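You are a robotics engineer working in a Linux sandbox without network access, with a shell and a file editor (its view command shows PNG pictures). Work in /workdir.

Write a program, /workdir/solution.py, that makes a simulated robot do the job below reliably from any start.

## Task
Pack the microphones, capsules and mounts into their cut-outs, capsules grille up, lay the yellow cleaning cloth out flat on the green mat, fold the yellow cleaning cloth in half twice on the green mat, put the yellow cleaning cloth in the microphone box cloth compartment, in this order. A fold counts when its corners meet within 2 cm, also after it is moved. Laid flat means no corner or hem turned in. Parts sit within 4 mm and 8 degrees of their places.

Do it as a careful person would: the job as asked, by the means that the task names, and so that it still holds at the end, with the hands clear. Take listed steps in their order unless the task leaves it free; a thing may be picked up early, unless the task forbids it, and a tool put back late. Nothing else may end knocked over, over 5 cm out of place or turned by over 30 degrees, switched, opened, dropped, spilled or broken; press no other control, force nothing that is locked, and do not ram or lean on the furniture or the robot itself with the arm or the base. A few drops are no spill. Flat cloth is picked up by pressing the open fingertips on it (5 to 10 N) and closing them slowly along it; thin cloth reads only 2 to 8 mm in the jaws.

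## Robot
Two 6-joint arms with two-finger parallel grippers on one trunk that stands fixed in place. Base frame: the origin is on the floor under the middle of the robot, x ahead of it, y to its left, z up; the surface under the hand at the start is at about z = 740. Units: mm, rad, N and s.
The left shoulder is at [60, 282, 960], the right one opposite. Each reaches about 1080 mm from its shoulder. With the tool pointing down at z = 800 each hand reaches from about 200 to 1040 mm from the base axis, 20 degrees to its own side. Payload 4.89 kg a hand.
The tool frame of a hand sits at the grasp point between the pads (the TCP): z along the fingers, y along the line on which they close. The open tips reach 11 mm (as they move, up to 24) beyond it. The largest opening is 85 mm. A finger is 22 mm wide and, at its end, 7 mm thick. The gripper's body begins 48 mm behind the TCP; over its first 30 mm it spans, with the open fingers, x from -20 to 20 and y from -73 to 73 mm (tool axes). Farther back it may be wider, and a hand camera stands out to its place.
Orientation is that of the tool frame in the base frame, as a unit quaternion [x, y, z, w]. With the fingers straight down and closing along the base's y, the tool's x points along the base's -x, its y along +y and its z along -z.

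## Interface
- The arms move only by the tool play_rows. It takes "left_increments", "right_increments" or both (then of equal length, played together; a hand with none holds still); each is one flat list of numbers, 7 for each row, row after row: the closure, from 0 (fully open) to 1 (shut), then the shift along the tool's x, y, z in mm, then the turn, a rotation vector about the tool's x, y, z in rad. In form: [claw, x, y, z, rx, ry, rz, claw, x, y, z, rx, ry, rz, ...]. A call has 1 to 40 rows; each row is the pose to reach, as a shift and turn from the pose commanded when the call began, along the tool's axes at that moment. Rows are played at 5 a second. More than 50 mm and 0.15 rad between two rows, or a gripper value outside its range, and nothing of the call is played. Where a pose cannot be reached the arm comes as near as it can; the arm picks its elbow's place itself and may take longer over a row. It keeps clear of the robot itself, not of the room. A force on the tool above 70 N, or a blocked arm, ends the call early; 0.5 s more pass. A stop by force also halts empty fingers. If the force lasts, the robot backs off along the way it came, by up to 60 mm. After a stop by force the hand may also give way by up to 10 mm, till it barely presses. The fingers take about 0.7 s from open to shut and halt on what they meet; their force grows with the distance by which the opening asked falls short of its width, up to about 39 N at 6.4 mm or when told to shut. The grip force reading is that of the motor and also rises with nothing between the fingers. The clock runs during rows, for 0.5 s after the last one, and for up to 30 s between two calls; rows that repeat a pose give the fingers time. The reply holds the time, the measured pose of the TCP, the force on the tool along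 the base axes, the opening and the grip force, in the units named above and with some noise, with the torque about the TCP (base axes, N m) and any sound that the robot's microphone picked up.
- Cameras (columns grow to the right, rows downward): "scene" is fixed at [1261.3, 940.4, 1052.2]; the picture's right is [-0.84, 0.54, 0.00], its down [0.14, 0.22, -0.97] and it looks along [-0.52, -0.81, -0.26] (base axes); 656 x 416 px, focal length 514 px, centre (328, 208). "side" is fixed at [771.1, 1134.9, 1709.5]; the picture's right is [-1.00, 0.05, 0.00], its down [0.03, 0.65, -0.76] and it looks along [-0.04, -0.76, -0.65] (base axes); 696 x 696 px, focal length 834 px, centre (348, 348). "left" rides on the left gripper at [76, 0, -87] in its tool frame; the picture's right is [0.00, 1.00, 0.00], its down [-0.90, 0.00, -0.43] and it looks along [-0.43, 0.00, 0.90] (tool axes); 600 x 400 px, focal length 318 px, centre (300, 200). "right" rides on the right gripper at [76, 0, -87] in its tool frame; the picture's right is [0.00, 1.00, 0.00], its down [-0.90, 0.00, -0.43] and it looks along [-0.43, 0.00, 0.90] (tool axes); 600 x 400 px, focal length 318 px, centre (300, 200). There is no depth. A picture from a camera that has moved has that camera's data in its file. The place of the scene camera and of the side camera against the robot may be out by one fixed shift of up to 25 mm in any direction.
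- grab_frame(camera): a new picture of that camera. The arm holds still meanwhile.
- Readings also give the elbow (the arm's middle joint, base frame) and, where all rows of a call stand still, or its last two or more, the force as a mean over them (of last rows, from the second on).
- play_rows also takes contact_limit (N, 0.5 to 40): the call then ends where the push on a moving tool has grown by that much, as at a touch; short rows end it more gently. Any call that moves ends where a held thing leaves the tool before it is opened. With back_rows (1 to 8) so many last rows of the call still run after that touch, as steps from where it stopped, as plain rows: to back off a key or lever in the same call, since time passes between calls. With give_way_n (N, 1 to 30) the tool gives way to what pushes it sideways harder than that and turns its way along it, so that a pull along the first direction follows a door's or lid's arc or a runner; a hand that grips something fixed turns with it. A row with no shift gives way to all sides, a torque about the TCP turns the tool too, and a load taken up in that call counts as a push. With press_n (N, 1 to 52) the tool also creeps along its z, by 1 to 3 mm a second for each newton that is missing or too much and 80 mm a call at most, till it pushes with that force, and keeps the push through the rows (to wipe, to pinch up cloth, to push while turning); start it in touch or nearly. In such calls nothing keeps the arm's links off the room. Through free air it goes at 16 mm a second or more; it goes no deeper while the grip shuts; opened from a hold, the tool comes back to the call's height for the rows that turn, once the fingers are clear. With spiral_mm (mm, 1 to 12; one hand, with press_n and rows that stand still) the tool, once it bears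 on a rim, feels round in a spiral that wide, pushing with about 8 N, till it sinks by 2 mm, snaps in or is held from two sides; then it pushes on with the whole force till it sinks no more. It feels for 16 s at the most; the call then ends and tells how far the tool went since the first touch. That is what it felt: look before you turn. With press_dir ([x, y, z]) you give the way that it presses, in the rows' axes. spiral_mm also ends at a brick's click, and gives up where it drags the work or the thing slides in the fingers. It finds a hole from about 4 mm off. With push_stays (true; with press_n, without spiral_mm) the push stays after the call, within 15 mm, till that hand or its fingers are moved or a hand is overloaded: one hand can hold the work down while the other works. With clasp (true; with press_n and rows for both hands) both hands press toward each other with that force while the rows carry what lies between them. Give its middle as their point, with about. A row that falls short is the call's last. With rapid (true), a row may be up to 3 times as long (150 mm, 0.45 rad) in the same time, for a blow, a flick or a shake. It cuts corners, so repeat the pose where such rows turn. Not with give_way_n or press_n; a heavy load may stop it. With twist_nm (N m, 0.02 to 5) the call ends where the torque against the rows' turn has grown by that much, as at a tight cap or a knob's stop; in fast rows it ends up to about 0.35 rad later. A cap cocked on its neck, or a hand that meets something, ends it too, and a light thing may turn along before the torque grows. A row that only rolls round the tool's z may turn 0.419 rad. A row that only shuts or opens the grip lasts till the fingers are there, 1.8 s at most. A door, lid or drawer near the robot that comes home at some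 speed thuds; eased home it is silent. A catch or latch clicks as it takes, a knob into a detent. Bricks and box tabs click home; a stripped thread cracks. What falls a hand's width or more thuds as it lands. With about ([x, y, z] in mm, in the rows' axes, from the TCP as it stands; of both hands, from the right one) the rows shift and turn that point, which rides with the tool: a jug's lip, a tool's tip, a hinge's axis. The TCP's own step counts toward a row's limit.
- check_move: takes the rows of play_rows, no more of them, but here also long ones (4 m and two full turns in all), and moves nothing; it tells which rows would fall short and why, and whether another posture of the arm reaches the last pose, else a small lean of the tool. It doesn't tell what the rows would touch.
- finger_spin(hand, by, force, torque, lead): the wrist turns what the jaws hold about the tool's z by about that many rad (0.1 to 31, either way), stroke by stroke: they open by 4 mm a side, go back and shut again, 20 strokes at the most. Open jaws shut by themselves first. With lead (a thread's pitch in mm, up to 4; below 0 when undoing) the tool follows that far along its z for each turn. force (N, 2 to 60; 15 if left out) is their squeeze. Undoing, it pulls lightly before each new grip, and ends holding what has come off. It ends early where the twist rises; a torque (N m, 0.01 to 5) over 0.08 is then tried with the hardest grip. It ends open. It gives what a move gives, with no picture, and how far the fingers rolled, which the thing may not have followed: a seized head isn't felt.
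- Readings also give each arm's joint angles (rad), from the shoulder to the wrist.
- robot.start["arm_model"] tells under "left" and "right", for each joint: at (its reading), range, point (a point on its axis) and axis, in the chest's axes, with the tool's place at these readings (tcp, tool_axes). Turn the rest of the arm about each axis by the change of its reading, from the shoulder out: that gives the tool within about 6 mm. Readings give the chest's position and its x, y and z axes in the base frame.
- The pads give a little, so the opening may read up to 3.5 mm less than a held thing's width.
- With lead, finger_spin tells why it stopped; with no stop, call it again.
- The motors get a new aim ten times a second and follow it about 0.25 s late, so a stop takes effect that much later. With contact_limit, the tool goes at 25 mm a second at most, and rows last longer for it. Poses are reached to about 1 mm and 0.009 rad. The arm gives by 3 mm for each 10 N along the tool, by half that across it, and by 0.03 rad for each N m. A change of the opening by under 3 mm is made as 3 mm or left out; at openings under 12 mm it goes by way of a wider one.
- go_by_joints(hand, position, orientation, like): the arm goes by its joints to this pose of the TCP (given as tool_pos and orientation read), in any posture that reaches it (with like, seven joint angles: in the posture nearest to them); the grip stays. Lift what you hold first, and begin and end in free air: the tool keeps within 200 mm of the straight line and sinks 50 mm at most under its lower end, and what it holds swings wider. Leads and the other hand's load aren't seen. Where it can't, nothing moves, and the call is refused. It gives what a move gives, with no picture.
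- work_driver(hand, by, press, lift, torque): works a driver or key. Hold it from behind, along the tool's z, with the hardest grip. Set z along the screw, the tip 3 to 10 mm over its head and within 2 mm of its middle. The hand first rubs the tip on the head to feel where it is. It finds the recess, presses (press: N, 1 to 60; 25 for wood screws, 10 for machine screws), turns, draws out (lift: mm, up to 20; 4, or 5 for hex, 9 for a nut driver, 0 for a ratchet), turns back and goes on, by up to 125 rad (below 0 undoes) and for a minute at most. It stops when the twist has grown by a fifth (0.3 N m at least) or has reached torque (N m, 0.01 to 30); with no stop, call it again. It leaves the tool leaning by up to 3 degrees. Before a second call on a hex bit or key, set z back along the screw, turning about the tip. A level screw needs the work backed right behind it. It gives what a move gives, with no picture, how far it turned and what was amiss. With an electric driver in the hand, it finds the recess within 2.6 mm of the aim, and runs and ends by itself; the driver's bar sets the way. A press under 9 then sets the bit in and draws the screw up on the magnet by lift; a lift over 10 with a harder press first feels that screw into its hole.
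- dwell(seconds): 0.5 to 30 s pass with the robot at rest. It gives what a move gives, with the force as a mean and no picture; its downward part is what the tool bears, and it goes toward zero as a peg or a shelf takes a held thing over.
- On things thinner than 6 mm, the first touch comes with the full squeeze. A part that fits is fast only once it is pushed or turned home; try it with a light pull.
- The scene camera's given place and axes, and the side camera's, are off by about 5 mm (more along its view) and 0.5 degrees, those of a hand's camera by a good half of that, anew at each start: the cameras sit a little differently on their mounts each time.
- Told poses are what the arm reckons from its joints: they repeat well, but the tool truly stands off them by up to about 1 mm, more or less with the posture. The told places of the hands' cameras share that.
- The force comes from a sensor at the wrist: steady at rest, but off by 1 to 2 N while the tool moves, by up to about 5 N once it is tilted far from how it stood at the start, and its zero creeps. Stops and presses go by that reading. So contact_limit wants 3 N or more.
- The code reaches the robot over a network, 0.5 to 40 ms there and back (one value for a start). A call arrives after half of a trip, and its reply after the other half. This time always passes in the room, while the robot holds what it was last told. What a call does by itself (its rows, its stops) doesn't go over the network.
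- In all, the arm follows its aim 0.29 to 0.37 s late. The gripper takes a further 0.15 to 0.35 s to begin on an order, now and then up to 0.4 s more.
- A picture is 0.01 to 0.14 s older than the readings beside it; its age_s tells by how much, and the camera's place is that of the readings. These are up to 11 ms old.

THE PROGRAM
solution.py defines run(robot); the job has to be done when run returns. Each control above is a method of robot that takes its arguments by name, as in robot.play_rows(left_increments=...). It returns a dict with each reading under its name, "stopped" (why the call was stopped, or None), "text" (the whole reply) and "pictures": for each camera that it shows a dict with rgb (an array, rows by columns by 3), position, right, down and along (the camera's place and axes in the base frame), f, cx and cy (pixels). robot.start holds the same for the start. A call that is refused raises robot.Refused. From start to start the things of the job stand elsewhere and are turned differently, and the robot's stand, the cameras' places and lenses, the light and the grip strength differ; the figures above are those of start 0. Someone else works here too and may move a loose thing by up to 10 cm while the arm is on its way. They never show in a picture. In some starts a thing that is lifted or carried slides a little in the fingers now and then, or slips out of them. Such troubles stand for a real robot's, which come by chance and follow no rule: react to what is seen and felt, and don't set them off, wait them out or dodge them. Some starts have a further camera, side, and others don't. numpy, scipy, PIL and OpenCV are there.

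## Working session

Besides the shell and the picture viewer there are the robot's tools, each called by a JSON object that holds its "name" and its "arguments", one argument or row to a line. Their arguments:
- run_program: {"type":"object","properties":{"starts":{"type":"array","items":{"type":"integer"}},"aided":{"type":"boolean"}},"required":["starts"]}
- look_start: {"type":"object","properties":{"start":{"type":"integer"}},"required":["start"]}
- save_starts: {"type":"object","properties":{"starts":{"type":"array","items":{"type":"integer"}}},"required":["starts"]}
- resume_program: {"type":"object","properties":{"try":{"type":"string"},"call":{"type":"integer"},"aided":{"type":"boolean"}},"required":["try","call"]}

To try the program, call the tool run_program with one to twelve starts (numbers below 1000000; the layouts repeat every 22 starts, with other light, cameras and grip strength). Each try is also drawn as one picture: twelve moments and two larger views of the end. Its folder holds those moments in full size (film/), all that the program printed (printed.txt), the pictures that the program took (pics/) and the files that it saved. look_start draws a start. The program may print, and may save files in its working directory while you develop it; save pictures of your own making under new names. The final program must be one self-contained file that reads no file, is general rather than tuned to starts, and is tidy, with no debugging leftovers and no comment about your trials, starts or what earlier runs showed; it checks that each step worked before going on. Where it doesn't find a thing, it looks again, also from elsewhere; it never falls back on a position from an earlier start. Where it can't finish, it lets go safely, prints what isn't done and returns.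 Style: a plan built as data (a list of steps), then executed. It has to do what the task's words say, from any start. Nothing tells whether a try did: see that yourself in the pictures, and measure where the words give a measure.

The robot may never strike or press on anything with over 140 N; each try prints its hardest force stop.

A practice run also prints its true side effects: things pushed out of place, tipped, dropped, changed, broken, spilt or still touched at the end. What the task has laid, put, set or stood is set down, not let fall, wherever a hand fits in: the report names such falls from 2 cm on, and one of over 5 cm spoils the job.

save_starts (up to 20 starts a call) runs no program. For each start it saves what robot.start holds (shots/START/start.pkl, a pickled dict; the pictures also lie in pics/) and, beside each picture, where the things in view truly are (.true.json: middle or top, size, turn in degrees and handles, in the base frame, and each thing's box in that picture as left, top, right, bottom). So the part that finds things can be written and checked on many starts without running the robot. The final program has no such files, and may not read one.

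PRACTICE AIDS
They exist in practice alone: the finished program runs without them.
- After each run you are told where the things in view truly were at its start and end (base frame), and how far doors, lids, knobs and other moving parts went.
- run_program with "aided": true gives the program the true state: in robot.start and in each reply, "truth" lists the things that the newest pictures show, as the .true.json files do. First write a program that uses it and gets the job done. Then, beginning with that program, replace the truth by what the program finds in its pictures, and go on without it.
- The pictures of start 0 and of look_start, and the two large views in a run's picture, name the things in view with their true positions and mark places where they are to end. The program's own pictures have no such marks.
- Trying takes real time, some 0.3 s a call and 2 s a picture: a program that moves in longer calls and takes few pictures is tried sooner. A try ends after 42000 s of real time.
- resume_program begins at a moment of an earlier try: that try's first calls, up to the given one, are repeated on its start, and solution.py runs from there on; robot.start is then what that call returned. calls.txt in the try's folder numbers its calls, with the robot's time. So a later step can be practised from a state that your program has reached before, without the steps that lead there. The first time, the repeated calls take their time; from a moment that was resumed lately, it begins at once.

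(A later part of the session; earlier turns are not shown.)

```bash
cd /workdir; cat fin/f_pack.py fin/g_hands.py
```

```text
# ---------------------------------------------------------------- packing

GRIP_HEIGHT = {"microphone": 8.0, "capsule": 13.0, "mount": 15.5}     # fingertips over the part's underside
GRIP_WIDTH = {"microphone": 20.0, "capsule": 21.0, "mount": 12.0}
CARRY = 46.0                      # a carried part's underside over the table
PROBES = [(0, 0), (1, 0), (-1, 0), (0, 1), (0, -1), (1, 1), (-1, -1), (1, -1), (-1, 1), (2, 0), (-2, 0), (0, 2), (0, -2)]


class Packer:
    """Moves the parts into their cut-outs, and the box over the table."""

    def __init__(self, scene):
        self.scene, self.rig, self.arms = scene, scene.rig, scene.arms
        self.home = None

    def cut_out(self, kind, index):
        x, y, yaw = CUT_OUTS[kind][index]
        return np.r_[placed(self.scene.box, [x, y, 0])[:2], self.scene.box[2] + yaw]

    def finger_room(self, part, yaw, others):
        """The gap that is left beside the fingers when they touch the part."""
        box, width = self.scene.box, GRIP_WIDTH[part.kind] / 2 + 7.0
        corners = placed(np.r_[part.pose[:2], yaw], [(x, y, 0) for x in (-11, 0, 11) for y in (-width, width)])
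        gaps = [clearance(corners, other.pose, np.divide(SIZES[other.kind][:2], 2)).min() for other in others]
        if part.level + GRIP_HEIGHT[part.kind] < RIM + 2:
            x, y, _ = within(box, corners).T
            walls = abs(clearance(corners, box, np.add(INNER_HALF, 3))) - 3
            gaps += [walls.min(), np.where(abs(x) < INNER_HALF[0], abs(y - DIVIDER) - 3, np.inf).min()]
        return min(gaps, default=np.inf)

    def plan_grasp(self, part, goal, others):
        """Hand, tool yaw at the part, tool yaw at the goal, and lean. A microphone keeps the way that its head points."""
        if part.kind == "capsule":
            pairs = [(yaw, yaw + more) for yaw in np.radians(np.arange(0, 360, 15)) for more in (0.0, 0.5, -0.5, 1.0, -1.0)]
        else:
            pairs = [(part.pose[2] + first, goal[2] + second) for first in (0, np.pi) for second in (0, np.pi)]
        tips, choices = (at(part.pose, TABLE + 16), at(goal, TABLE + 16)), []
        for (hand, arm), yaws in itertools.product(self.arms.items(), pairs):
            for lean in sorted(np.arange(-0.5, 0.51, 0.05), key=abs):
                if all(arm.reaches(tip + UP * rise, tool_down(yaw, lean), 6.0) for tip, yaw in zip(tips, yaws) for rise in (0, 60)):
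                    rolls = [arm.posture(tip, tool_down(yaw, lean))[1] for tip, yaw in zip(tips, yaws)]
                    cost = (6 * abs(lean) + 0.5 * abs(rolls[1] - rolls[0]) + 0.1 * np.abs(rolls).sum()
                            + 0.8 * (hand not in self.scene.errors) + 0.1 * (hand == "right")
                            + 0.5 * max(0.0, 8.0 - self.finger_room(part, yaws[0], others))
                            + 5.0 * (part.kind == "microphone" and np.cos(yaws[1] - yaws[0]) < 0))
                    choices.append((cost, hand, *yaws, lean))
                    break
        if not choices:
            raise Halt(f"the {part.kind} is out of reach")
        return min(choices)[1:]

    def seated(self, picture, kind, index):
        """Whether the picture shows the part's top just where it is when the part sits in this cut-out."""
        goal = self.cut_out(kind, index)
        pose, share, _ = fit_outline([picture], top_outline(kind, FLOOR), goal, (4, 3, 2))
        marks = {"microphone": [(x, 0) for x in range(-40, 41, 10)], "mount": [(0, 0), (2, 0), (-2, 0)],
                 "capsule": [9.6 * heading(angle)[:2] for angle in np.arange(12) * np.pi / 6]}[kind]
        top = project(picture, placed(pose, [[(*mark, FLOOR + SIZES[kind][2]) for mark in marks]]))
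        foam = project(picture, placed(self.scene.box, [[(x, -103.5, FOAM) for x in range(-100, 101, 10)]]))
        red = picture["rgb"][..., 0].astype(np.float32)
        glow = np.median(sample(red, top)) / np.median(sample(red, foam)[in_sight(picture, foam)])
        log("seated?", kind, index, (pose - goal)[:2], round(share, 2), round(glow, 2))
        ends_blurred = kind == "microphone" and picture["position"][2] > TABLE + 260
        return np.linalg.norm((pose - goal)[:2]) < 2.5 and (share > 0.55 or ends_blurred) and glow > 1.3

    def pack(self, kind, index):
        for attempt in range(8):
            if (kind, index) in self.scene.packed:
                return
            parts = find_parts(self.scene.inspect(attempt), self.scene.box)
            goal = self.cut_out(kind, index)
            taken = [self.cut_out(kind, other) for name, other in self.scene.packed if name == kind]
            loose = [part for part in parts if part.kind == kind
                     and all(np.linalg.norm(part.pose[:2] - pose[:2]) > 8 for pose in taken)]
            if loose:
                part = min(loose, key=lambda part: np.linalg.norm(part.pose[:2] - goal[:2]))
                if self.transfer(part, index, [other for other in parts if other is not part]):
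                    self.scene.packed.add((kind, index))
                    return
        raise Halt(f"the {kind} did not go into its cut-out")

    def check(self):
        """Looks whether all parts still sit in their cut-outs; those that don't count as unpacked again."""
        doubtful = set(self.scene.packed)
        for attempt in range(4):
            picture = self.scene.inspect(attempt)
            doubtful = {place for place in doubtful if not self.seated(picture, *place)}
            if not doubtful:
                return
        self.scene.packed -= doubtful
        raise Halt("a part has left its cut-out")

    def transfer(self, part, index, others):
        """One try at bringing the part into its cut-out; tells whether it sits there."""
        kind, scene, rig = part.kind, self.scene, self.rig
        for _ in range(3):
            hand, yaw, last_yaw, lean = self.plan_grasp(part, self.cut_out(kind, index), others)
            scene.calibrate(hand)
            scene.go(hand, at(part.pose, TABLE + HOVER + part.level - FLOOR), tool_down(yaw, lean))
            picture = scene.picture(hand)
            if not scene.track_box(picture):
                return False
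            if np.linalg.norm(part.pose[:2] - self.cut_out(kind, index)[:2]) < 6 and self.seated(picture, kind, index):
                return True
            near = [seen for seen in find_parts(picture, scene.box)
                    if seen.kind == kind and np.linalg.norm(seen.pose[:2] - part.pose[:2]) < 15]
            if not near:
                return False
            part, twist = near[0], 0.0 if kind == "capsule" else wrap(near[0].pose[2] - part.pose[2], np.pi)
            if abs(twist) < 0.15:
                break
        arm, yaw, last_yaw = self.arms[hand], yaw + twist, last_yaw - scene.box[2]
        opening = GRIP_WIDTH[kind] + np.clip(2 * self.finger_room(part, yaw, others) - 4, 6, 16)
        tip, axes = at(part.pose, TABLE + part.level + GRIP_HEIGHT[kind] + 11 * abs(np.sin(lean))), tool_down(yaw, lean)
        log("grasp", kind, hand, np.degrees([yaw, twist, lean]), opening, within(scene.box, tip))
        if not self.grasp(hand, tip, axes, opening, GRIP_WIDTH[kind]):
            return False
        ahead, grip = heading(yaw) @ (arm.tip - at(part.pose, 0)), arm.tip[2] - TABLE - part.level
        over = at(self.cut_out(kind, index), TABLE + CARRY + grip)
        stopped = rig.move(step=22, hold=2, **{hand: [(at(arm.tip, over[2]),), (over, tool_down(last_yaw + scene.box[2], lean))]})
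        if rig.read(hand, "opening") < GRIP_WIDTH[kind] - 5:
            log("lost it")
            self.let_go(hand, 30.0)
            return False
        if not stopped and scene.track_box(scene.picture(hand)):
            last_yaw += scene.box[2]
            goal = at(self.cut_out(kind, index), TABLE + FLOOR + grip) + ahead * heading(last_yaw)
            if self.insert(hand, goal, tool_down(last_yaw, lean), max(0.0, FOAM - FLOOR + 0.5 - GRIP_HEIGHT[kind])):
                self.let_go(hand, GRIP_WIDTH[kind] + 9)
                scene.go(hand, at(goal, TABLE + HOVER), arm.axes)
                picture = scene.picture(hand)
                return scene.track_box(picture) and self.seated(picture, kind, index)
        log("put back")
        if not rig.move(step=22, **{hand: [(at(arm.tip, over[2]),), (at(tip, over[2]), axes)]}):
            rig.move(step=3, options={"contact_limit": 4}, **{hand: [(tip,)]})
        self.let_go(hand, opening)
        return False

    def grasp(self, hand, tip, axes, opening, width):
        """Comes down from above and shuts the fingers; True if they then hold a thing of this width."""
        rig, arm = self.rig, self.arms[hand]
        must(rig.move(step=8, hold=1, **{hand: [(tip + UP * 29, axes, opening)]}))
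        arm.sync(rig.reply)
        if not rig.move(hold=1, options={"contact_limit": 5}, **{hand: [(tip, axes)]}):
            rig.move(**{hand: [(None, None, 0.0)]})
            arm.sync(rig.reply)
            if abs(rig.read(hand, "opening") - width) < 4:
                return True
        self.let_go(hand, opening)
        return False

    def insert(self, hand, tip, axes, shy):
        """Lowers the held part into its cut-out, feeling round for it; tells whether it went in."""
        arm, depth = self.arms[hand], FOAM - FLOOR
        self.rig.move(step=10, hold=2, options={"contact_limit": 5}, **{hand: [(tip + UP * (depth + 4), axes)]})
        arm.sync(self.rig.reply)
        for x, y in PROBES:
            goal = tip + 0.9 * (x * unit(at(axes[:, 0], 0)) + y * axes[:, 1])
            if x or y:
                self.rig.move(hold=1, **{hand: [(arm.tip + UP * 2.5,), (at(goal, arm.tip[2] + 2.5), axes)]})
            self.rig.move(step=1.2, options={"contact_limit": 3.5}, **{hand: [(at(goal, arm.tip[2] - 0.5), axes), (goal + UP * shy,)]})
            log("probe", x, y, np.array(self.rig.read(hand, "tool_pos")) + TIP * axes[:, 2] - tip, self.rig.read(hand, "ft_torque"))
            if arm.tip[2] - tip[2] < depth - 3.5:
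                return True
        return False

    def let_go(self, hand, opening):
        arm = self.arms[hand]
        self.rig.move(**{hand: [(None, None, opening)]})
        self.rig.move(step=15, **{hand: [(at(arm.tip, max(arm.tip[2], TABLE + 55)),)]})

    # ------------------------------------------------------------ moving the box

    def parking(self):
        """The nearest pose for the box, over bare table, that leaves the mat free and the compartment within reach."""
        scene, bare = self.scene, False
        for y in (-500, -230):
            chart, seen = bare_table(scene.look("right", scene.on_mat(100, y), 520, scene.mat[2] + np.pi / 2), scene.mat, scene.box)
            bare = bare | seen
        solid = ndimage.binary_opening(~bare, np.ones((2, 1))) | ndimage.binary_opening(~bare, np.ones((1, 2)))
        room = np.float32(chart.scale * ndimage.distance_transform_edt(~ndimage.binary_propagation(solid, mask=~bare)))
        rim = np.array(rectangle((0, 0), BOX_HALF, 0, 25, (0, 0), "red"))[:, :3] * [1, 1, 0]
        shifts = np.array([scene.on_mat(x, y) - scene.on_mat(0, 0) for x in range(-300, 451, 15) for y in range(-330, 100, 8)])

        def swept(points, twist, share=1.0):
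            return placed(scene.box + [0, 0, twist], points) + share * shifts[:, None]

        def crowding(rims, margin):
            return 20 * np.maximum(margin - sample(room, chart.cell(rims)), 0).sum(1)

        choices = []
        for twist in np.radians(np.arange(-90, 91, 5)):
            turning = [placed(scene.box + [0, 0, share * twist], rim) for share in (0.25, 0.5, 0.75, 1.0)]
            cost = (np.linalg.norm(shifts, axis=1) + 200 * abs(twist) + crowding(turning, 7).sum()
                    + sum(crowding(swept(rim, twist, share), margin) for share, margin in ((0.33, 9), (0.67, 14), (1.0, 14))))
            x, y, _ = np.moveaxis(within(scene.mat, swept(rim, twist)), 2, 0)
            cost += 10 * np.maximum(np.minimum(y + 238, 250 - x), 0).max(1)
            middle = swept([[0, COMPARTMENT, 0]], twist)[:, 0, :2]
            cost += 3 * sum(np.maximum(np.linalg.norm(middle - self.arms[hand].base[:2], axis=1) - reach, 0)
                            for hand, reach in zip(HANDS, (740, 820)))
            choices.append((cost.min(), *shifts[cost.argmin(), :2], twist))
        log("parking", within(scene.mat, at(scene.box + min(choices)[1:], 0))[:2], np.array(min(choices)) * [1, 1, 1, 57.3])
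        return scene.box + min(choices)[1:]

    def slide_box(self, goal, tolerance, turn_first):
        """Slides the box by its divider to this pose; it is turned on the spot, before or after that."""
        scene = self.scene

        def pose(box):
            return placed(box, [0, DIVIDER, FOAM + 2.5 + 11 * abs(np.sin(lean))]), tool_down(box[2] + side, lean)

        for attempt in range(6):
            scene.inspect(attempt)
            goal = np.r_[goal[:2], scene.box[2] + wrap(goal[2] - scene.box[2])]
            log("box miss", np.linalg.norm((goal - scene.box)[:2]), np.degrees(goal[2] - scene.box[2]))
            if np.linalg.norm((goal - scene.box)[:2]) + 150 * abs(goal[2] - scene.box[2]) < tolerance:
                return
            between = np.r_[scene.box[:2], goal[2]] if turn_first else np.r_[goal[:2], scene.box[2]]
            path, choices = np.r_[np.linspace(scene.box, between, 4), np.linspace(between, goal, 4)[1:]], []
            for (hand, arm), side, lean in itertools.product(self.arms.items(), (0, np.pi), np.arange(-0.5, 0.51, 0.05)):
                poses = [pose(box) for box in path]
                rolls = np.array([arm.posture(*each)[1] for each in poses])
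                if np.ptp(rolls) < 2.5 and all(arm.reaches(tip + UP * rise, axes, 6) for tip, axes in poses for rise in (0, 55)):
                    choices.append((6 * abs(lean) + 0.1 * abs(rolls).max() + 0.8 * (hand not in scene.errors), hand, side, lean))
            if not choices:
                break
            _, hand, side, lean = min(choices)
            tip, axes = pose(scene.box)
            scene.go(hand, at(tip, TABLE + HOVER), axes)
            if hand in scene.errors and not scene.track_box(scene.picture(hand)):
                continue
            if self.grasp(hand, *pose(scene.box), 24.0, 4.5):
                self.rig.move(step=12, hold=1, **{hand: [pose(box) for box in path[1:]]})
                scene.box = goal
                self.let_go(hand, 24.0)
        raise Halt("the box does not come to its place")

    def park_box(self):
        self.scene.inspect()
        if self.home is None:
            self.home = self.scene.box
        self.slide_box(self.parking(), 15.0, True)

    def return_box(self):
        if self.home is not None:
            self.slide_box(self.home, 8.0, False)


# ---------------------------------------------------------------- pinching and carrying the cloth

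LAYER = 2.0                       # the cloth's thickness
RIGHT_HEM = -180.0                # the mat's y at which the cloth's right side is to lie
GATHERED = 8.0                    # the opening down to which the fingers close under a press
FIRM = 12.0                       # the least grip force of fingers that are truly shut

Hold = namedtuple("Hold", "spot line width cost", defaults=[0.0])       # a pinch; its closing line points to the outer finger
Grip = namedtuple("Grip", "hold tip axes twist last_axes")


def shortening(opening):
    """By how much the open fingers are shorter than the shut ones."""
    return 56.7 - np.sqrt(57.0 ** 2 - (opening / 2 - 6.0) ** 2)


def edge_drop(axes, opening=0.0):
    """How far the lowest edge of the fingers lies under the point between their tips."""
    return 11 * abs(axes[2, 0]) + (7 + opening / 2) * abs(axes[2, 1]) - shortening(opening)


def tilted(axes, toward, angle):
    """The axes with the hand's body tipped toward this direction."""
    return turn(np.cross(UP, toward) * angle) @ axes


def descent(end, way, length, run_up):
    """Points along which a hanging cloth is drawn down, so that its lower edge is swept back and it lies without slack."""
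    return [end - way * back + UP * up for back, up in ((length + run_up, length + 12), (length - 25, length - 38), (30, 24), (0, 0))]


def arcs(starts, goals, twist):
    """For each hand (point, turn made) on the way to its goal, while the pair turns about its middle."""
    first, last = (np.mean(list(points.values()), 0) for points in (starts, goals))
    shares = np.linspace(0.0, 1.0, 2 + int(abs(twist) / 0.3) * (len(starts) - 1))[:-1]
    return {hand: [((1 - share) * (first + turn(UP * share * twist) @ (starts[hand] - first))
                    + share * (last + turn(UP * (share - 1) * twist) @ (goals[hand] - last)), turn(UP * share * twist))
                   for share in shares] for hand in starts}


class ClothHands:
    """Pinches the cloth, carries it and lets it go, with one hand or both."""

    def __init__(self, scene):
        self.scene, self.rig, self.arms = scene, scene.rig, scene.arms

    def mat_axis(self, quarters=0):
        return heading(self.scene.mat[2] + quarters * np.pi / 2)

    def front(self):
        """The mat's x at which the cloth's near side is to lie."""
        return next((x for x in np.arange(-166, -110, 8.0)
                     if self.arms["left"].reaches(self.scene.on_mat(x + 38, 60), tool_down(0), 40)), -110.0)

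    def may_pinch(self, spot):
        box = self.scene.box
        return (clearance(spot, box, BOX_HALF) > 30 and within(self.scene.mat, spot)[0] > self.scene.edge + 24
                or clearance(spot, compartment_of(box), COMPARTMENT_HALF) < -40)

    def run_up(self, ends, way, length):
        """The longest run-up for a descent that the hands can reach."""
        for run_up in (75, 60, 45, 35, 25):
            starts = {hand: descent(end, way, length, run_up)[0] for hand, end in ends.items()}
            if all(self.arms[hand].reaches(start, self.arms[hand].stretched(start, tool_down(0.0))) for hand, start in starts.items()):
                return run_up
        return 15

    def options(self, hand, holds, twist, swing, course, dodges):
        """The ways in which this hand can take the cloth and bring it along, as (cost, grip, poses)."""
        arm = self.arms[hand]
        for hold, side, dodge in itertools.product(holds, (np.pi / 2, -np.pi / 2), dodges):
            yaw, spot = hold.line + side, at(hold.spot, TABLE + level_at(self.scene.box, hold.spot))
            lean = arm.upright(spot, yaw, dodge)
            if lean is None or not self.may_pinch(spot):
                continue
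            axes = tool_down(yaw, lean)
            last_axes = tool_down(yaw + twist, arm.upright(course[-1], yaw + twist, dodge, 0.36) or dodge)
            tip = spot + heading(yaw) * np.clip(60 * lean, -8, 8) + UP * edge_drop(axes, hold.width)
            carried = [(point, made @ axes) for point, made in swing] + [(point, last_axes) for point in course]
            poses = [(tip, axes, hold.width), (tip - heading(hold.line) * hold.width / 2, axes, 0.0)]
            poses += [(point, arm.stretched(point, attitude), 0.0) for point, attitude in carried]
            rolls = np.array([arm.posture(*pose[:2])[1] for pose in poses])
            if all(arm.reaches(*pose[:2]) for pose in poses[:1] + poses[2:]) and (len(dodges) == 1 or abs(np.diff(rolls)).max() < 2.0):
                cost = hold.cost + 1.5 * abs(lean) + np.hypot(*poses[-1][1][2, :2]) + 0.05 * abs(rolls).max() + 0.2 * np.ptp(rolls)
                yield cost, Grip(hold, tip, axes, twist, last_axes), poses

    def plan(self, holds, twist, courses):
        """The best grips out of each hand's holds with which the cloth can be turned so far and follow the courses; or None."""
        swings = arcs({hand: own[0].spot + UP * 90 for hand, own in holds.items()}, {hand: own[0] for hand, own in courses.items()}, twist)
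        dodges = (0.0,) if len(holds) == 1 else (0.0, 0.15, -0.15, 0.3, -0.3, 0.45, -0.45)
        options = [list(self.options(hand, own, twist, swings[hand], courses[hand], dodges)) for hand, own in holds.items()]
        for choice in sorted(itertools.product(*options), key=lambda choice: sum(option[0] for option in choice)):
            grips, poses = ({hand: option[index] for hand, option in zip(holds, choice)} for index in (1, 2))
            if len(holds) == 1 or (self.rig.gap({hand: own[:2] for hand, own in poses.items()}) > 4 and self.rig.gap(poses) > 4
                                   and self.rig.gap(self.rig.rows(self.approach(grips, 1), 45.0)) > 4):
                return grips
        return None

    def approach(self, grips, layers):
        """The ways of the open fingertips to just over the cloth."""
        ways = {}
        for hand, grip in grips.items():
            now, tip = self.arms[hand].tip, grip.tip + UP * (LAYER * layers + 1)
            ways[hand] = [(at(now, max(now[2], TABLE + 60)),), (tip + UP * 70, grip.axes, grip.hold.width)]
            ways[hand] += [(tip + UP * rise,) for rise in (28, 9, 0)]
        return ways

    def holds(self, hand, least=0.25):
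        return self.arms[hand].opening == 0 and self.rig.read(hand, "opening") > least and self.rig.read(hand, "grip_force") > 1.5

    def shut(self, hands):
        """Shuts the fingers in a move of its own; those that halt without force are eased and shut again."""
        for attempt in range(3):
            if attempt:
                self.rig.move(**{hand: [(None, None, max(GATHERED, self.rig.read(hand, "opening") + 4))] for hand in hands})
            self.rig.move(**{hand: [(None, None, 0.0)] for hand in hands})
            hands = [hand for hand in hands if self.rig.read(hand, "grip_force") < FIRM]
            if not hands:
                return

    def pinch(self, grips, layers=1, slide=1.0, least=0.25):
        """Presses the open fingertips on the cloth and shuts them; with `slide` the inner finger keeps its place."""
        rig, missing = self.rig, grips
        for attempt in range(3):
            if rig.move(**self.approach(missing, layers)):
                break
            rows = {}
            for hand, (hold, _, axes, *_) in missing.items():
                out = axes[:, 1] * np.sign(axes[:, 1] @ heading(hold.line))
                closing = list(np.linspace(hold.width, GATHERED, 6)) + [GATHERED]
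                rows[hand] = [(self.arms[hand].tip - slide * out * (hold.width - opening) / 2, axes, opening)
                              for opening in [hold.width] * 4 + closing]
            rig.play(rows, press_n=8 + attempt)
            self.shut(missing)
            rig.move(step=8, hold=1, **{hand: [(self.arms[hand].tip + UP * 14,)] for hand in missing})
            log("PINCH", attempt, layers, {hand: (rig.read(hand, "opening"), rig.read(hand, "grip_force"), round(57 * np.hypot(*grips[hand].axes[2, :2]))) for hand in missing})
            for hand in missing:
                self.arms[hand].sync(rig.reply)
            missing = {hand: grip._replace(hold=grip.hold._replace(width=grip.hold.width + 4),
                                           tip=grip.tip - 4 * slide * heading(grip.hold.line))
                       for hand, grip in missing.items() if not self.holds(hand, least)}
            if not missing:
                return True
            rig.move(**{hand: [(None, None, 36.0)] for hand in missing})
        self.set_down()
        return False

    def low(self, hand, point, axes, opening=0.0):
        """The pose in which the lowest edge of the fingers is as high as this point."""
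        axes = self.arms[hand].stretched(point, axes)
        return point + UP * edge_drop(axes, opening), axes, opening

    def follow(self, ways, step):
        """Moves the pinched cloth along the ways; if it is lost, sets down what is left."""
        stopped = self.rig.move(step=step, hold=1, **ways)
        if stopped or not all(map(self.holds, ways)):
            log("LOST", stopped, [self.rig.read(hand, "opening") for hand in ways])
            self.set_down()
            return False
        return True

    def hoist(self, grips, goals, height, step):
        """Lifts the cloth straight up to this height and swings it to the goals."""
        twist = next(iter(grips.values())).twist
        swings = arcs({hand: at(self.arms[hand].tip, TABLE + height) for hand in grips}, goals, twist)
        return self.follow({hand: [(point, made @ grip.axes) for point, made in swings[hand]] + [(goals[hand], grip.last_axes)]
                            for hand, grip in grips.items()}, step)

    def carry(self, grips, courses, step):
        return self.follow({hand: [self.low(hand, point, grips[hand].last_axes) for point in course]
                            for hand, course in courses.items()}, step)

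    def sweep(self, grips, ends, length):
        """Lets go, and brushes the pinched ridge down and outward with the inner finger."""
        ways = {}
        for hand, grip in grips.items():
            out = heading(grip.hold.line + grip.twist)
            ways[hand] = [self.low(hand, ends[hand] + out * share * length, grip.last_axes, 16.0)
                          for share in (0, 0, 0, 0, 0.15, 0.3, 0.5, 0.75, 1)]
            ways[hand] += [(ways[hand][-1][0] + UP * rise,) for rise in (10, 35, 75)]
        if self.rig.move(**ways):
            self.set_down()

    def unpinch(self, grips):
        """Opens under a light press, the inner finger at rest, so that the outer one draws the pinched ridge flat."""
        rows = {}
        for hand, grip in grips.items():
            arm, out, wide = self.arms[hand], heading(grip.hold.line + grip.twist), grip.hold.width + 24
            rows[hand] = [(arm.tip + out * opening / 2 + UP * (edge_drop(arm.axes, opening) - edge_drop(arm.axes)), arm.axes, opening)
                          for opening in [0, 0, 0, 6, 12, 12, *np.arange(18, wide, 6), wide, wide]]
        self.rig.play(rows, press_n=4)
        self.rig.move(step=20, **{hand: [(self.arms[hand].tip + UP * 10,), (self.arms[hand].tip + UP * 70,)] for hand in grips})

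    def set_down(self):
        """Lets go and lifts the hands clear; a cloth that hangs from one of them is first drawn down on the mat."""
        scene, rig = self.scene, self.rig
        holder = next((hand for hand, arm in self.arms.items() if self.holds(hand) and (
            arm.tip[2] > TABLE + 60 or within(scene.mat, arm.tip)[0] < scene.edge + 44)), None)
        free = [hand for hand in HANDS if hand != holder]
        rig.move(**{hand: [(None, None, max(self.arms[hand].opening, 30.0))] for hand in free})
        rig.move(**{hand: [(at(self.arms[hand].tip, max(self.arms[hand].tip[2], TABLE + 90)),)] for hand in free})
        if holder:
            arm, other = self.arms[holder], self.arms[other_than(holder)]
            rig.move(**{other.name: [(other.tip + 80 * unit(at(other.tip - arm.tip, 0)),), scene.rest_pose(other.name)]})
            end = scene.on_mat(self.front() + 60, RIGHT_HEM + 45, LAYER + 4)
            course = [self.low(holder, point, arm.axes) for point in descent(end, -self.mat_axis(), 280, 20)]
            rig.move(step=35, **{holder: [(at(arm.tip, TABLE + 380),)] + course})
            rig.move(**{holder: [(None, None, 30.0)]})
            rig.move(**{holder: [(arm.tip + UP * 70,)]})
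            scene.cloth = scene.on_mat(0, -120)
```

```bash
cd /workdir; cat fin/h_flatten.py fin/j_plan.py fin/dev.py
```

```text
# ---------------------------------------------------------------- laying the cloth flat

PINCH_WIDTH = 32.0
MOST_SPREADS = 60                 # over the whole job


def holds_at(corner, wish):
    """Pinches with both fingertips on this tip of the outline; best is a closing line turned by `wish` from its middle."""
    half, holds = np.clip(corner.angle / 2, 0.55, 0.95), []
    normals = np.array([heading(angle_of(corner.out) + sign * (np.pi / 2 - half)) for sign in (1, -1)])
    for swing in np.radians([-45, -22, 0, 22, 45]):
        line = angle_of(corner.out) + swing
        insets = (PINCH_WIDTH / 2 + 7) * abs(normals @ heading(line)) + 11 * abs(normals @ heading(line + np.pi / 2)) + 3
        spot = corner.point[:2] - np.linalg.solve(normals[:, :2], insets)
        holds.append(Hold(at(spot, TABLE), line, PINCH_WIDTH, 0.6 * abs(swing - wish)))
    return sorted(holds, key=lambda hold: hold.cost)


def inset(corner, hold, twist):
    """From the tip to the finger that stays, when both are turned so far."""
    return turn(UP * twist) @ at(hold.spot - hold.width / 2 * heading(hold.line) - corner.point, 0)


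class Flattener(ClothHands):
    """Hangs the cloth from two corners and draws it down on the mat, again and again till it lies flat."""

    def __init__(self, scene):
        super().__init__(scene)
        self.random = np.random.default_rng(0)
        self.areas = []           # the share of the cloth that lay open, before each move
        self.laid = []            # where the held tips were let go, and how sure it was that they are corners
        self.trail = None         # the way in which the cloth trailed behind the hands
        self.turned = True        # whether the last move turned the cloth
        self.combed = False       # whether it drew the cloth over the table's edge

    def flatten(self):
        while len(self.areas) < MOST_SPREADS:
            outline = self.scene.see_cloth()
            if self.lies_flat(outline):
                self.laid, self.trail = [], None
                return
            self.areas.append(area_of(outline) / SIDE ** 2)
            moves = self.finishing_moves(outline) + self.opening_moves(outline)
            self.laid, self.trail = [], None
            if not any(move() for _, move in sorted(moves, key=lambda entry: -entry[0])[:40]):
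                self.fetch(outline)
        raise Halt("the cloth does not come to lie flat")

    def lies_flat(self, outline):
        """Whether the outline is the full square with all its corners, on the mat and placed for folding."""
        if area_of(outline) < 0.99 * SIDE ** 2:
            return False
        square = quadrangle(outline, self.scene.mat)
        points = within(self.scene.mat, [corner.point for corner in square])[:, :2]
        blunt = np.interp(len(self.areas), (18, 36), (9.5, 12.0))
        return (all(SIDE - 9 < corner.lengths[0] < SIDE + 20 and abs(corner.angle - np.pi / 2) < 0.09 and corner.gap < blunt for corner in square)
                and (abs(points) < np.add(MAT_HALF, 8)).all() and points[:2, 1].mean() < RIGHT_HEM + 25)

    def finishing_moves(self, outline):
        """For a cloth that is nearly open: spreads by one of its sides that comb out the worse corners, as (worth, move)."""
        if self.areas[-1] < 0.75:
            return []
        square = quadrangle(outline, self.scene.mat)
        flaws = [max(corner.gap - 8, 0) for corner in square]
        if self.areas[-1] < 0.85 and max(flaws) > 20:
            return []
        near_right, far_right, far_left, near_left = (
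            corner._replace(point=corner.point - max(corner.gap - 5, 0) * corner.out) for corner in square)
        again = self.turned and flaws[0] > flaws[2] + 0.3 * flaws[1]
        back = self.combed and flaws[1] > 10 and flaws[0] + flaws[3] < 3
        sides = [(7 + 4 * again, far_left, far_right, 1), (9, far_right, near_right, 1),
                 (6 + 6 * back, near_left, near_right, -1), (5, near_right, far_right, -1)]
        return [(worth, partial(self.spread, left, right, sense)) for worth, left, right, sense in sides
                if abs(np.linalg.norm(left.point - right.point) - SIDE) < 70]

    def sureness(self, corner, outline):
        """From 0 to 1: how sure it is that this tip is a corner: by its looks, now or when it was taken, or as it hung lowest."""
        signs = [trueness(corner)] + [0.7 * was for point, was in self.laid if np.linalg.norm((point - corner.point)[:2]) < 30]
        if self.trail is not None and corner.angle < 2.6:
            signs.append(0.45 * np.exp(-(((outline - corner.point) @ self.trail).max() / 50) ** 2))
        return max(signs)

    def opening_moves(self, outline):
        """Draws by one tip and spreads by two, as (worth, move); worth most are sure corners with a straight hem between them."""
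        corners, moves = corners_of(outline), []
        stuck = len(self.areas) % 4 == 0 and max(self.areas[-4:]) < 0.6
        for corner in corners:
            sure = self.sureness(corner, outline)
            moves.append((sure - 0.3 + 2 * stuck + 0.2 * self.random.random(), partial(self.draw, corner)))
            ahead = np.roll(outline, -np.linalg.norm(outline - corner.point, axis=1).argmin(), 0)
            for sense, path in ((-1, ahead[::-1]), (1, ahead)):
                for other in corners * (sense < 0) + [edge_point(path, 200.0, sense)]:
                    chord = other.point - corner.point
                    edge = path[:np.linalg.norm(path - other.point, axis=1).argmin() + 1]
                    length, inward = np.linalg.norm(chord), sense * np.cross(UP, unit(chord))
                    if not 130 < length < SIDE + 20 or np.mean((outline - corner.point) @ inward > 0) < 0.6:
                        continue
                    straight = np.exp(-(abs((edge - corner.point) @ inward).max() / 14) ** 2)
                    again = sum(np.linalg.norm((point - tip.point)[:2]) < 50 for point, _ in self.laid for tip in (corner, other)) > 1
                    worth = (sure + self.sureness(other, outline) + 0.3 * length / SIDE - 1.5 * again + 0.2 * self.random.random()
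                             + 0.4 * straight * (length / SIDE + (length > SIDE - 30)))
                    first, second = (corner, other)[::sense]
                    moves += [(worth, partial(self.spread, first, second, -1)), (worth + 0.05, partial(self.spread, second, first, 1))]
        return moves

    def fetch(self, outline):
        """Takes the cloth wherever a hand can, and draws it down on the mat."""
        inner = np.float32(outline[::4, :2])
        spots = [at(spot, TABLE) for spot in itertools.product(*map(np.arange, inner.min(0), inner.max(0), (12, 12)))
                 if cv2.pointPolygonTest(inner, tuple(map(float, spot)), True) > 16]
        for hand, arm in self.arms.items():
            for spot in sorted(spots, key=lambda spot: np.linalg.norm(spot - arm.base) + 40 * self.random.random()):
                over = {hand: [spot + UP * 120]}
                grips = self.plan({hand: [Hold(spot, arm.bearing(spot) + np.pi / 2, 44.0)]}, 0.0, over)
                if grips:
                    log("FETCH", hand, within(self.scene.mat, spot)[:2])
                    if self.pinch(grips, 2, 0.0) and self.carry(grips, over, 25.0):
                        self.set_down()
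                    return
        raise Halt("the cloth is out of reach")

    def draw(self, corner):
        """Draws the cloth out by this tip to the mat's right side, where both hands reach it; False if it can't be taken."""
        scene = self.scene
        goal, way = scene.on_mat(self.front() + 230, RIGHT_HEM - 12, LAYER + 1), heading(scene.mat[2] - 1.25)
        along = at(goal - corner.point, 0)
        dragged = np.linalg.norm(along) > 80 and unit(along) @ corner.out > 0.2 and unit(along) @ way > 0.4
        holds, twist = holds_at(corner, 0.0), wrap(angle_of(way) - angle_of(corner.out))

        def courses(hold):
            end = goal + inset(corner, hold, twist)
            if dragged:
                return {"left": [hold.spot + 0.25 * (end - hold.spot) + UP * 45, end - way * 30 + UP * 24, end]}
            return {"left": [at((hold.spot + scene.on_mat(-60, 0)) / 2, TABLE + 390)] + descent(end, way, 340, 25)}

        grips = self.plan({"left": holds}, twist, courses(holds[0]))
        if grips is None:
            return False
        log("DRAW", within(scene.mat, corner.point)[:2].round().tolist(), round(trueness(corner), 2), dragged)
        if self.pinch(grips) and self.carry(grips, courses(grips["left"].hold), 35.0):
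            self.unpinch(grips)
            scene.cloth, self.laid, self.trail = (goal + scene.on_mat(-60, 150)) / 2, [(goal, trueness(corner))], -way
        self.turned, self.combed = True, False
        return True

    def spread(self, left, right, sense):
        """Hangs the cloth from these two tips, stretches it and draws it down flat; False if the hands can't take them.

        With sense -1 it is drawn toward the robot, with +1 away from it, over the table's edge, which combs it out.
        """
        scene, corners = self.scene, {"left": left, "right": right}
        way, aside, front = sense * self.mat_axis(), self.mat_axis(1), self.front()
        twist = wrap(angle_of(aside) - angle_of(left.point - right.point))

        def courses(holds, span):
            insets = {hand: inset(corners[hand], holds[hand], twist) for hand in HANDS}
            back = {hand: np.clip(-way @ insets[hand], 10, 45) for hand in HANDS}
            y = RIGHT_HEM + np.clip(aside @ insets["right"], 25, 45)
            ends = {hand: scene.on_mat(front + SIDE / 2 + sense * (SIDE / 2 - back[hand]), y + span * (hand == "left"), LAYER + 1)
                    for hand in HANDS}
            length = SIDE - np.mean(list(back.values()))
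            if sense > 0 and front < scene.edge + 64:
                edge = front + length - scene.edge + 6
                combing = [(edge - 120, length + 65), (edge + 40, length + 65), (edge + 40, 150), (edge - 25, 40), (30, 24), (0, 0)]
                return {hand: [end - way * short + UP * up for short, up in combing] for hand, end in ends.items()}
            run_up = self.run_up(ends, way, length)
            return {hand: [end - way * 200 + UP * (length + 65)] + descent(end, way, length, run_up) for hand, end in ends.items()}

        holds = {"left": holds_at(left, sense * np.pi / 4), "right": holds_at(right, -sense * np.pi / 4)}
        span = np.clip(np.linalg.norm(left.point - right.point) - 90, 120, SIDE - 105)
        grips = self.plan(holds, twist, courses({hand: own[0] for hand, own in holds.items()}, span))
        if grips is None:
            return False
        log("SPREAD", sense, round(np.degrees(twist)), [(within(scene.mat, c.point)[:2].round().tolist(), round(trueness(c), 2), round(np.degrees(wrap(grips[h].hold.line - angle_of(c.out))))) for h, c in corners.items()])
        holds = {hand: grip.hold for hand, grip in grips.items()}
        self.turned, self.combed = abs(twist) > 0.6, sense > 0
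        if not (self.pinch(grips) and self.hoist(grips, {hand: own[0] for hand, own in courses(holds, span).items()}, 100.0, 35.0)):
            return True
        self.rig.move(step=4, options={"contact_limit": 3}, left=[(courses(holds, SIDE - 45)["left"][0],)])
        for arm in self.arms.values():
            arm.sync(self.rig.reply)
        taut = courses(holds, aside @ (self.arms["left"].tip - self.arms["right"].tip) - 4)
        log("WIDTH", round(aside @ (self.arms["left"].tip - self.arms["right"].tip)), [self.rig.read(hand, "opening") for hand in HANDS])
        if not all(map(self.holds, HANDS)):
            self.set_down()
        elif self.carry(grips, {hand: own[1:] for hand, own in taut.items()}, 30.0):
            self.unpinch(grips)
            self.laid = [(taut[hand][-1] - inset(corners[hand], holds[hand], twist), trueness(corners[hand])) for hand in HANDS]
            scene.cloth, self.trail = scene.on_mat(front + SIDE / 2, RIGHT_HEM + SIDE / 2), -way
        return True


# ---------------------------------------------------------------- the plan

MOST_FAILURES = 14
Step = namedtuple("Step", "name action back_to", defaults=[None])       # after a failure, work goes on at `back_to` or here


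def make_plan(scene, packer, flattener, folder):
    packing = [Step(f"pack {kind} {number}", partial(packer.pack, kind, index))
               for kind in ("microphone", "capsule", "mount") for number, index in ((1, 1), (2, 0))]
    flatten = "lay the cloth out flat"
    return [
        Step("find the box", scene.locate_box),
        *packing,
        Step("check the packed parts", packer.check, packing[0].name),
        Step("find the mat", scene.locate_mat),
        Step("slide the box off the mat", packer.park_box),
        Step("find the table's edge", scene.locate_edge),
        Step(flatten, flattener.flatten),
        Step("fold the cloth in half", folder.fold_once, flatten),
        Step("fold it in half again", folder.fold_again, flatten),
        Step("put it in its compartment", folder.stow, flatten),
    ]


def execute(plan, failures, recover):
    """Does the steps in their order, going back where one fails; returns those that are left undone."""
    names, index = [step.name for step in plan], 0
    for _ in range(MOST_FAILURES):
        try:
            while index < len(plan):
                log("STEP", plan[index].name)
                plan[index].action()
                index += 1
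            break
        except failures as reason:
            print(f"{names[index]}: {reason}")
            log("FAILED", names[index], reason)
            index = names.index(plan[index].back_to or names[index])
            recover()
    return names[index:]


def run(robot):
    scene = Scene(robot)
    packer, flattener, folder = Packer(scene), Flattener(scene), Folder(scene)

    def let_go():
        if scene.edge is None:
            for hand in HANDS:
                packer.let_go(hand, max(scene.arms[hand].opening, 36.0))
        else:
            folder.set_down()

    tidying = [Step("slide the box back", packer.return_box),
               Step("clear the hands", lambda: scene.go("left", *scene.rest_pose("left")))]
    undone = [name for plan in (make_plan(scene, packer, flattener, folder), tidying)
              for name in execute(plan, (Halt, robot.Refused), let_go)]
    print("Not done: " + "; ".join(undone) if undone else "All steps are done.")


import pickle, time, traceback
np.set_printoptions(precision=1, suppress=True, linewidth=200, legacy='1.25')
_LOG = open("log.txt", "w")
def log(*a):
    print(*a, file=_LOG, flush=True)
class DevRobot:
    def __init__(s, robot):
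        s.r = robot; s.start = dict(robot.start); s.start.setdefault('arm_model', {'left': {'point': [[60, 420, 0]]}, 'right': {'point': [[60, -420, 0]]}}); s.Refused = robot.Refused; s.n = 0; s.truth = robot.start.get("truth"); s.t = 0; s.last = robot.start; s.calls = 0
    def __getattr__(s, name):
        f = getattr(s.r, name)
        def g(**kw):
            r = f(**kw); s.calls += 1
            if r.get("truth"): s.truth = r["truth"]
            if "time" in r:
                s.t = r["time"]; s.last = r
                hs = [h for h in HANDS if h + "_increments" in kw]
                log(f"  #{s.calls} t={s.t} n={max([len(kw[h+'_increments'])//7 for h in hs] or [0])}", *[f"{h[0]} {r[h+'_tool_pos']} F{r[h+'_force']} o{r[h+'_opening']} g{r[h+'_grip_force']}" for h in hs], *([r["stopped"][:150]] if r["stopped"] else []), *[f"{k}: {v}" for k, v in r.items() if "sound" in k or "short" in k or "heard" in k])
            if name == "grab_frame":
                s.n += 1
                p = r["pictures"][kw["camera"]]
                d = {k: v for k, v in p.items() if k != "rgb"}
                d.update(png=cv2.imencode(".png", p["rgb"])[1], truth=r.get("truth"), reading={k: v for k, v in s.last.items() if k not in ("pictures", "text", "truth")}, call=s.calls)
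                pickle.dump(d, open(f"p{s.n:03d}_{kw['camera']}.pkl", "wb"))
                c = s.thing("yellow cleaning cloth")
                log(f"  #{s.calls} pic p{s.n:03d} {kw['camera']}", *([np.array(c[0]["own_corners"]).astype(int).tolist(), c[0]["lies_open"], c[0]["top_z"]] if c and r.get("truth") else []))
            return r
        return g
    def thing(s, name):
        return [x for x in (s.truth or []) if x["name"] == name]
WALL = [1e9]
def truth(scene):
    T=scene.rig.robot.thing('yellow cleaning cloth')
    return (within(scene.mat,np.array(T[0]['own_corners'],float)),T[0]['lies_open'],T[0]['top_z']-740) if T else (np.zeros((4,3)),0,0)
def stage(scene,name,outline=None):
    c,o,z=truth(scene)
    d=dict(name=name,pic=scene.rig.robot.n,t=scene.rig.robot.t,true=c.round().tolist(),open=o,top=z,spread=float(np.linalg.norm(c[:,None,:2]-c[:,:2],axis=2).max().round()),spread3=float(np.linalg.norm(c[:,None]-c,axis=2).max().round()))
    if outline is not None:
        q=quadrangle(outline,scene.mat); d.update(area=round(area_of(outline)/292**2,3),quad=[within(scene.mat,k.point)[:2].round().tolist() for k in q],gaps=[round(k.gap,1) for k in q])
    log('STAGE',d)
_see=Scene.see_cloth
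def see(scene,height=540.,*a):
    if height>500 and scene.rig.robot.t>WALL[0]: raise KeyboardInterrupt
    o=_see(scene,height,*a); stage(scene,{540:'look',360:'fold1',300:'fold2'}[int(height)],o); return o
Scene.see_cloth=see
_cs=Folder.check_stowed
def cs(f):
    try: _cs(f)
    finally: stage(f.scene,'stowed')
Folder.check_stowed=cs
def peek(f,name,cam='scene'):
    f.rig.picture(cam); c,o,z=truth(f.scene); log('PEEK',name,f.rig.robot.n,c.round().tolist(),'sp',np.linalg.norm(c[:,None]-c,axis=2).max().round(),[within(f.scene.mat,a.tip).round().tolist() for a in f.arms.values()],[f.rig.read(h,'opening') for h in HANDS])
_fo=Folder.follow
def fo(f,ways,step):
    if step==23.: peek(f,'gripped','left')
    r=_fo(f,ways,step)
    if step==23.: peek(f,'laid','left')
    return r
Folder.follow=fo
_run=run
def main(robot): _run(robot)
def run(robot):
    try: main(DevRobot(robot))
    except KeyboardInterrupt: print('out of time')
    except Exception as e: log(traceback.format_exc()); print('EXC',repr(e)[:100])
```

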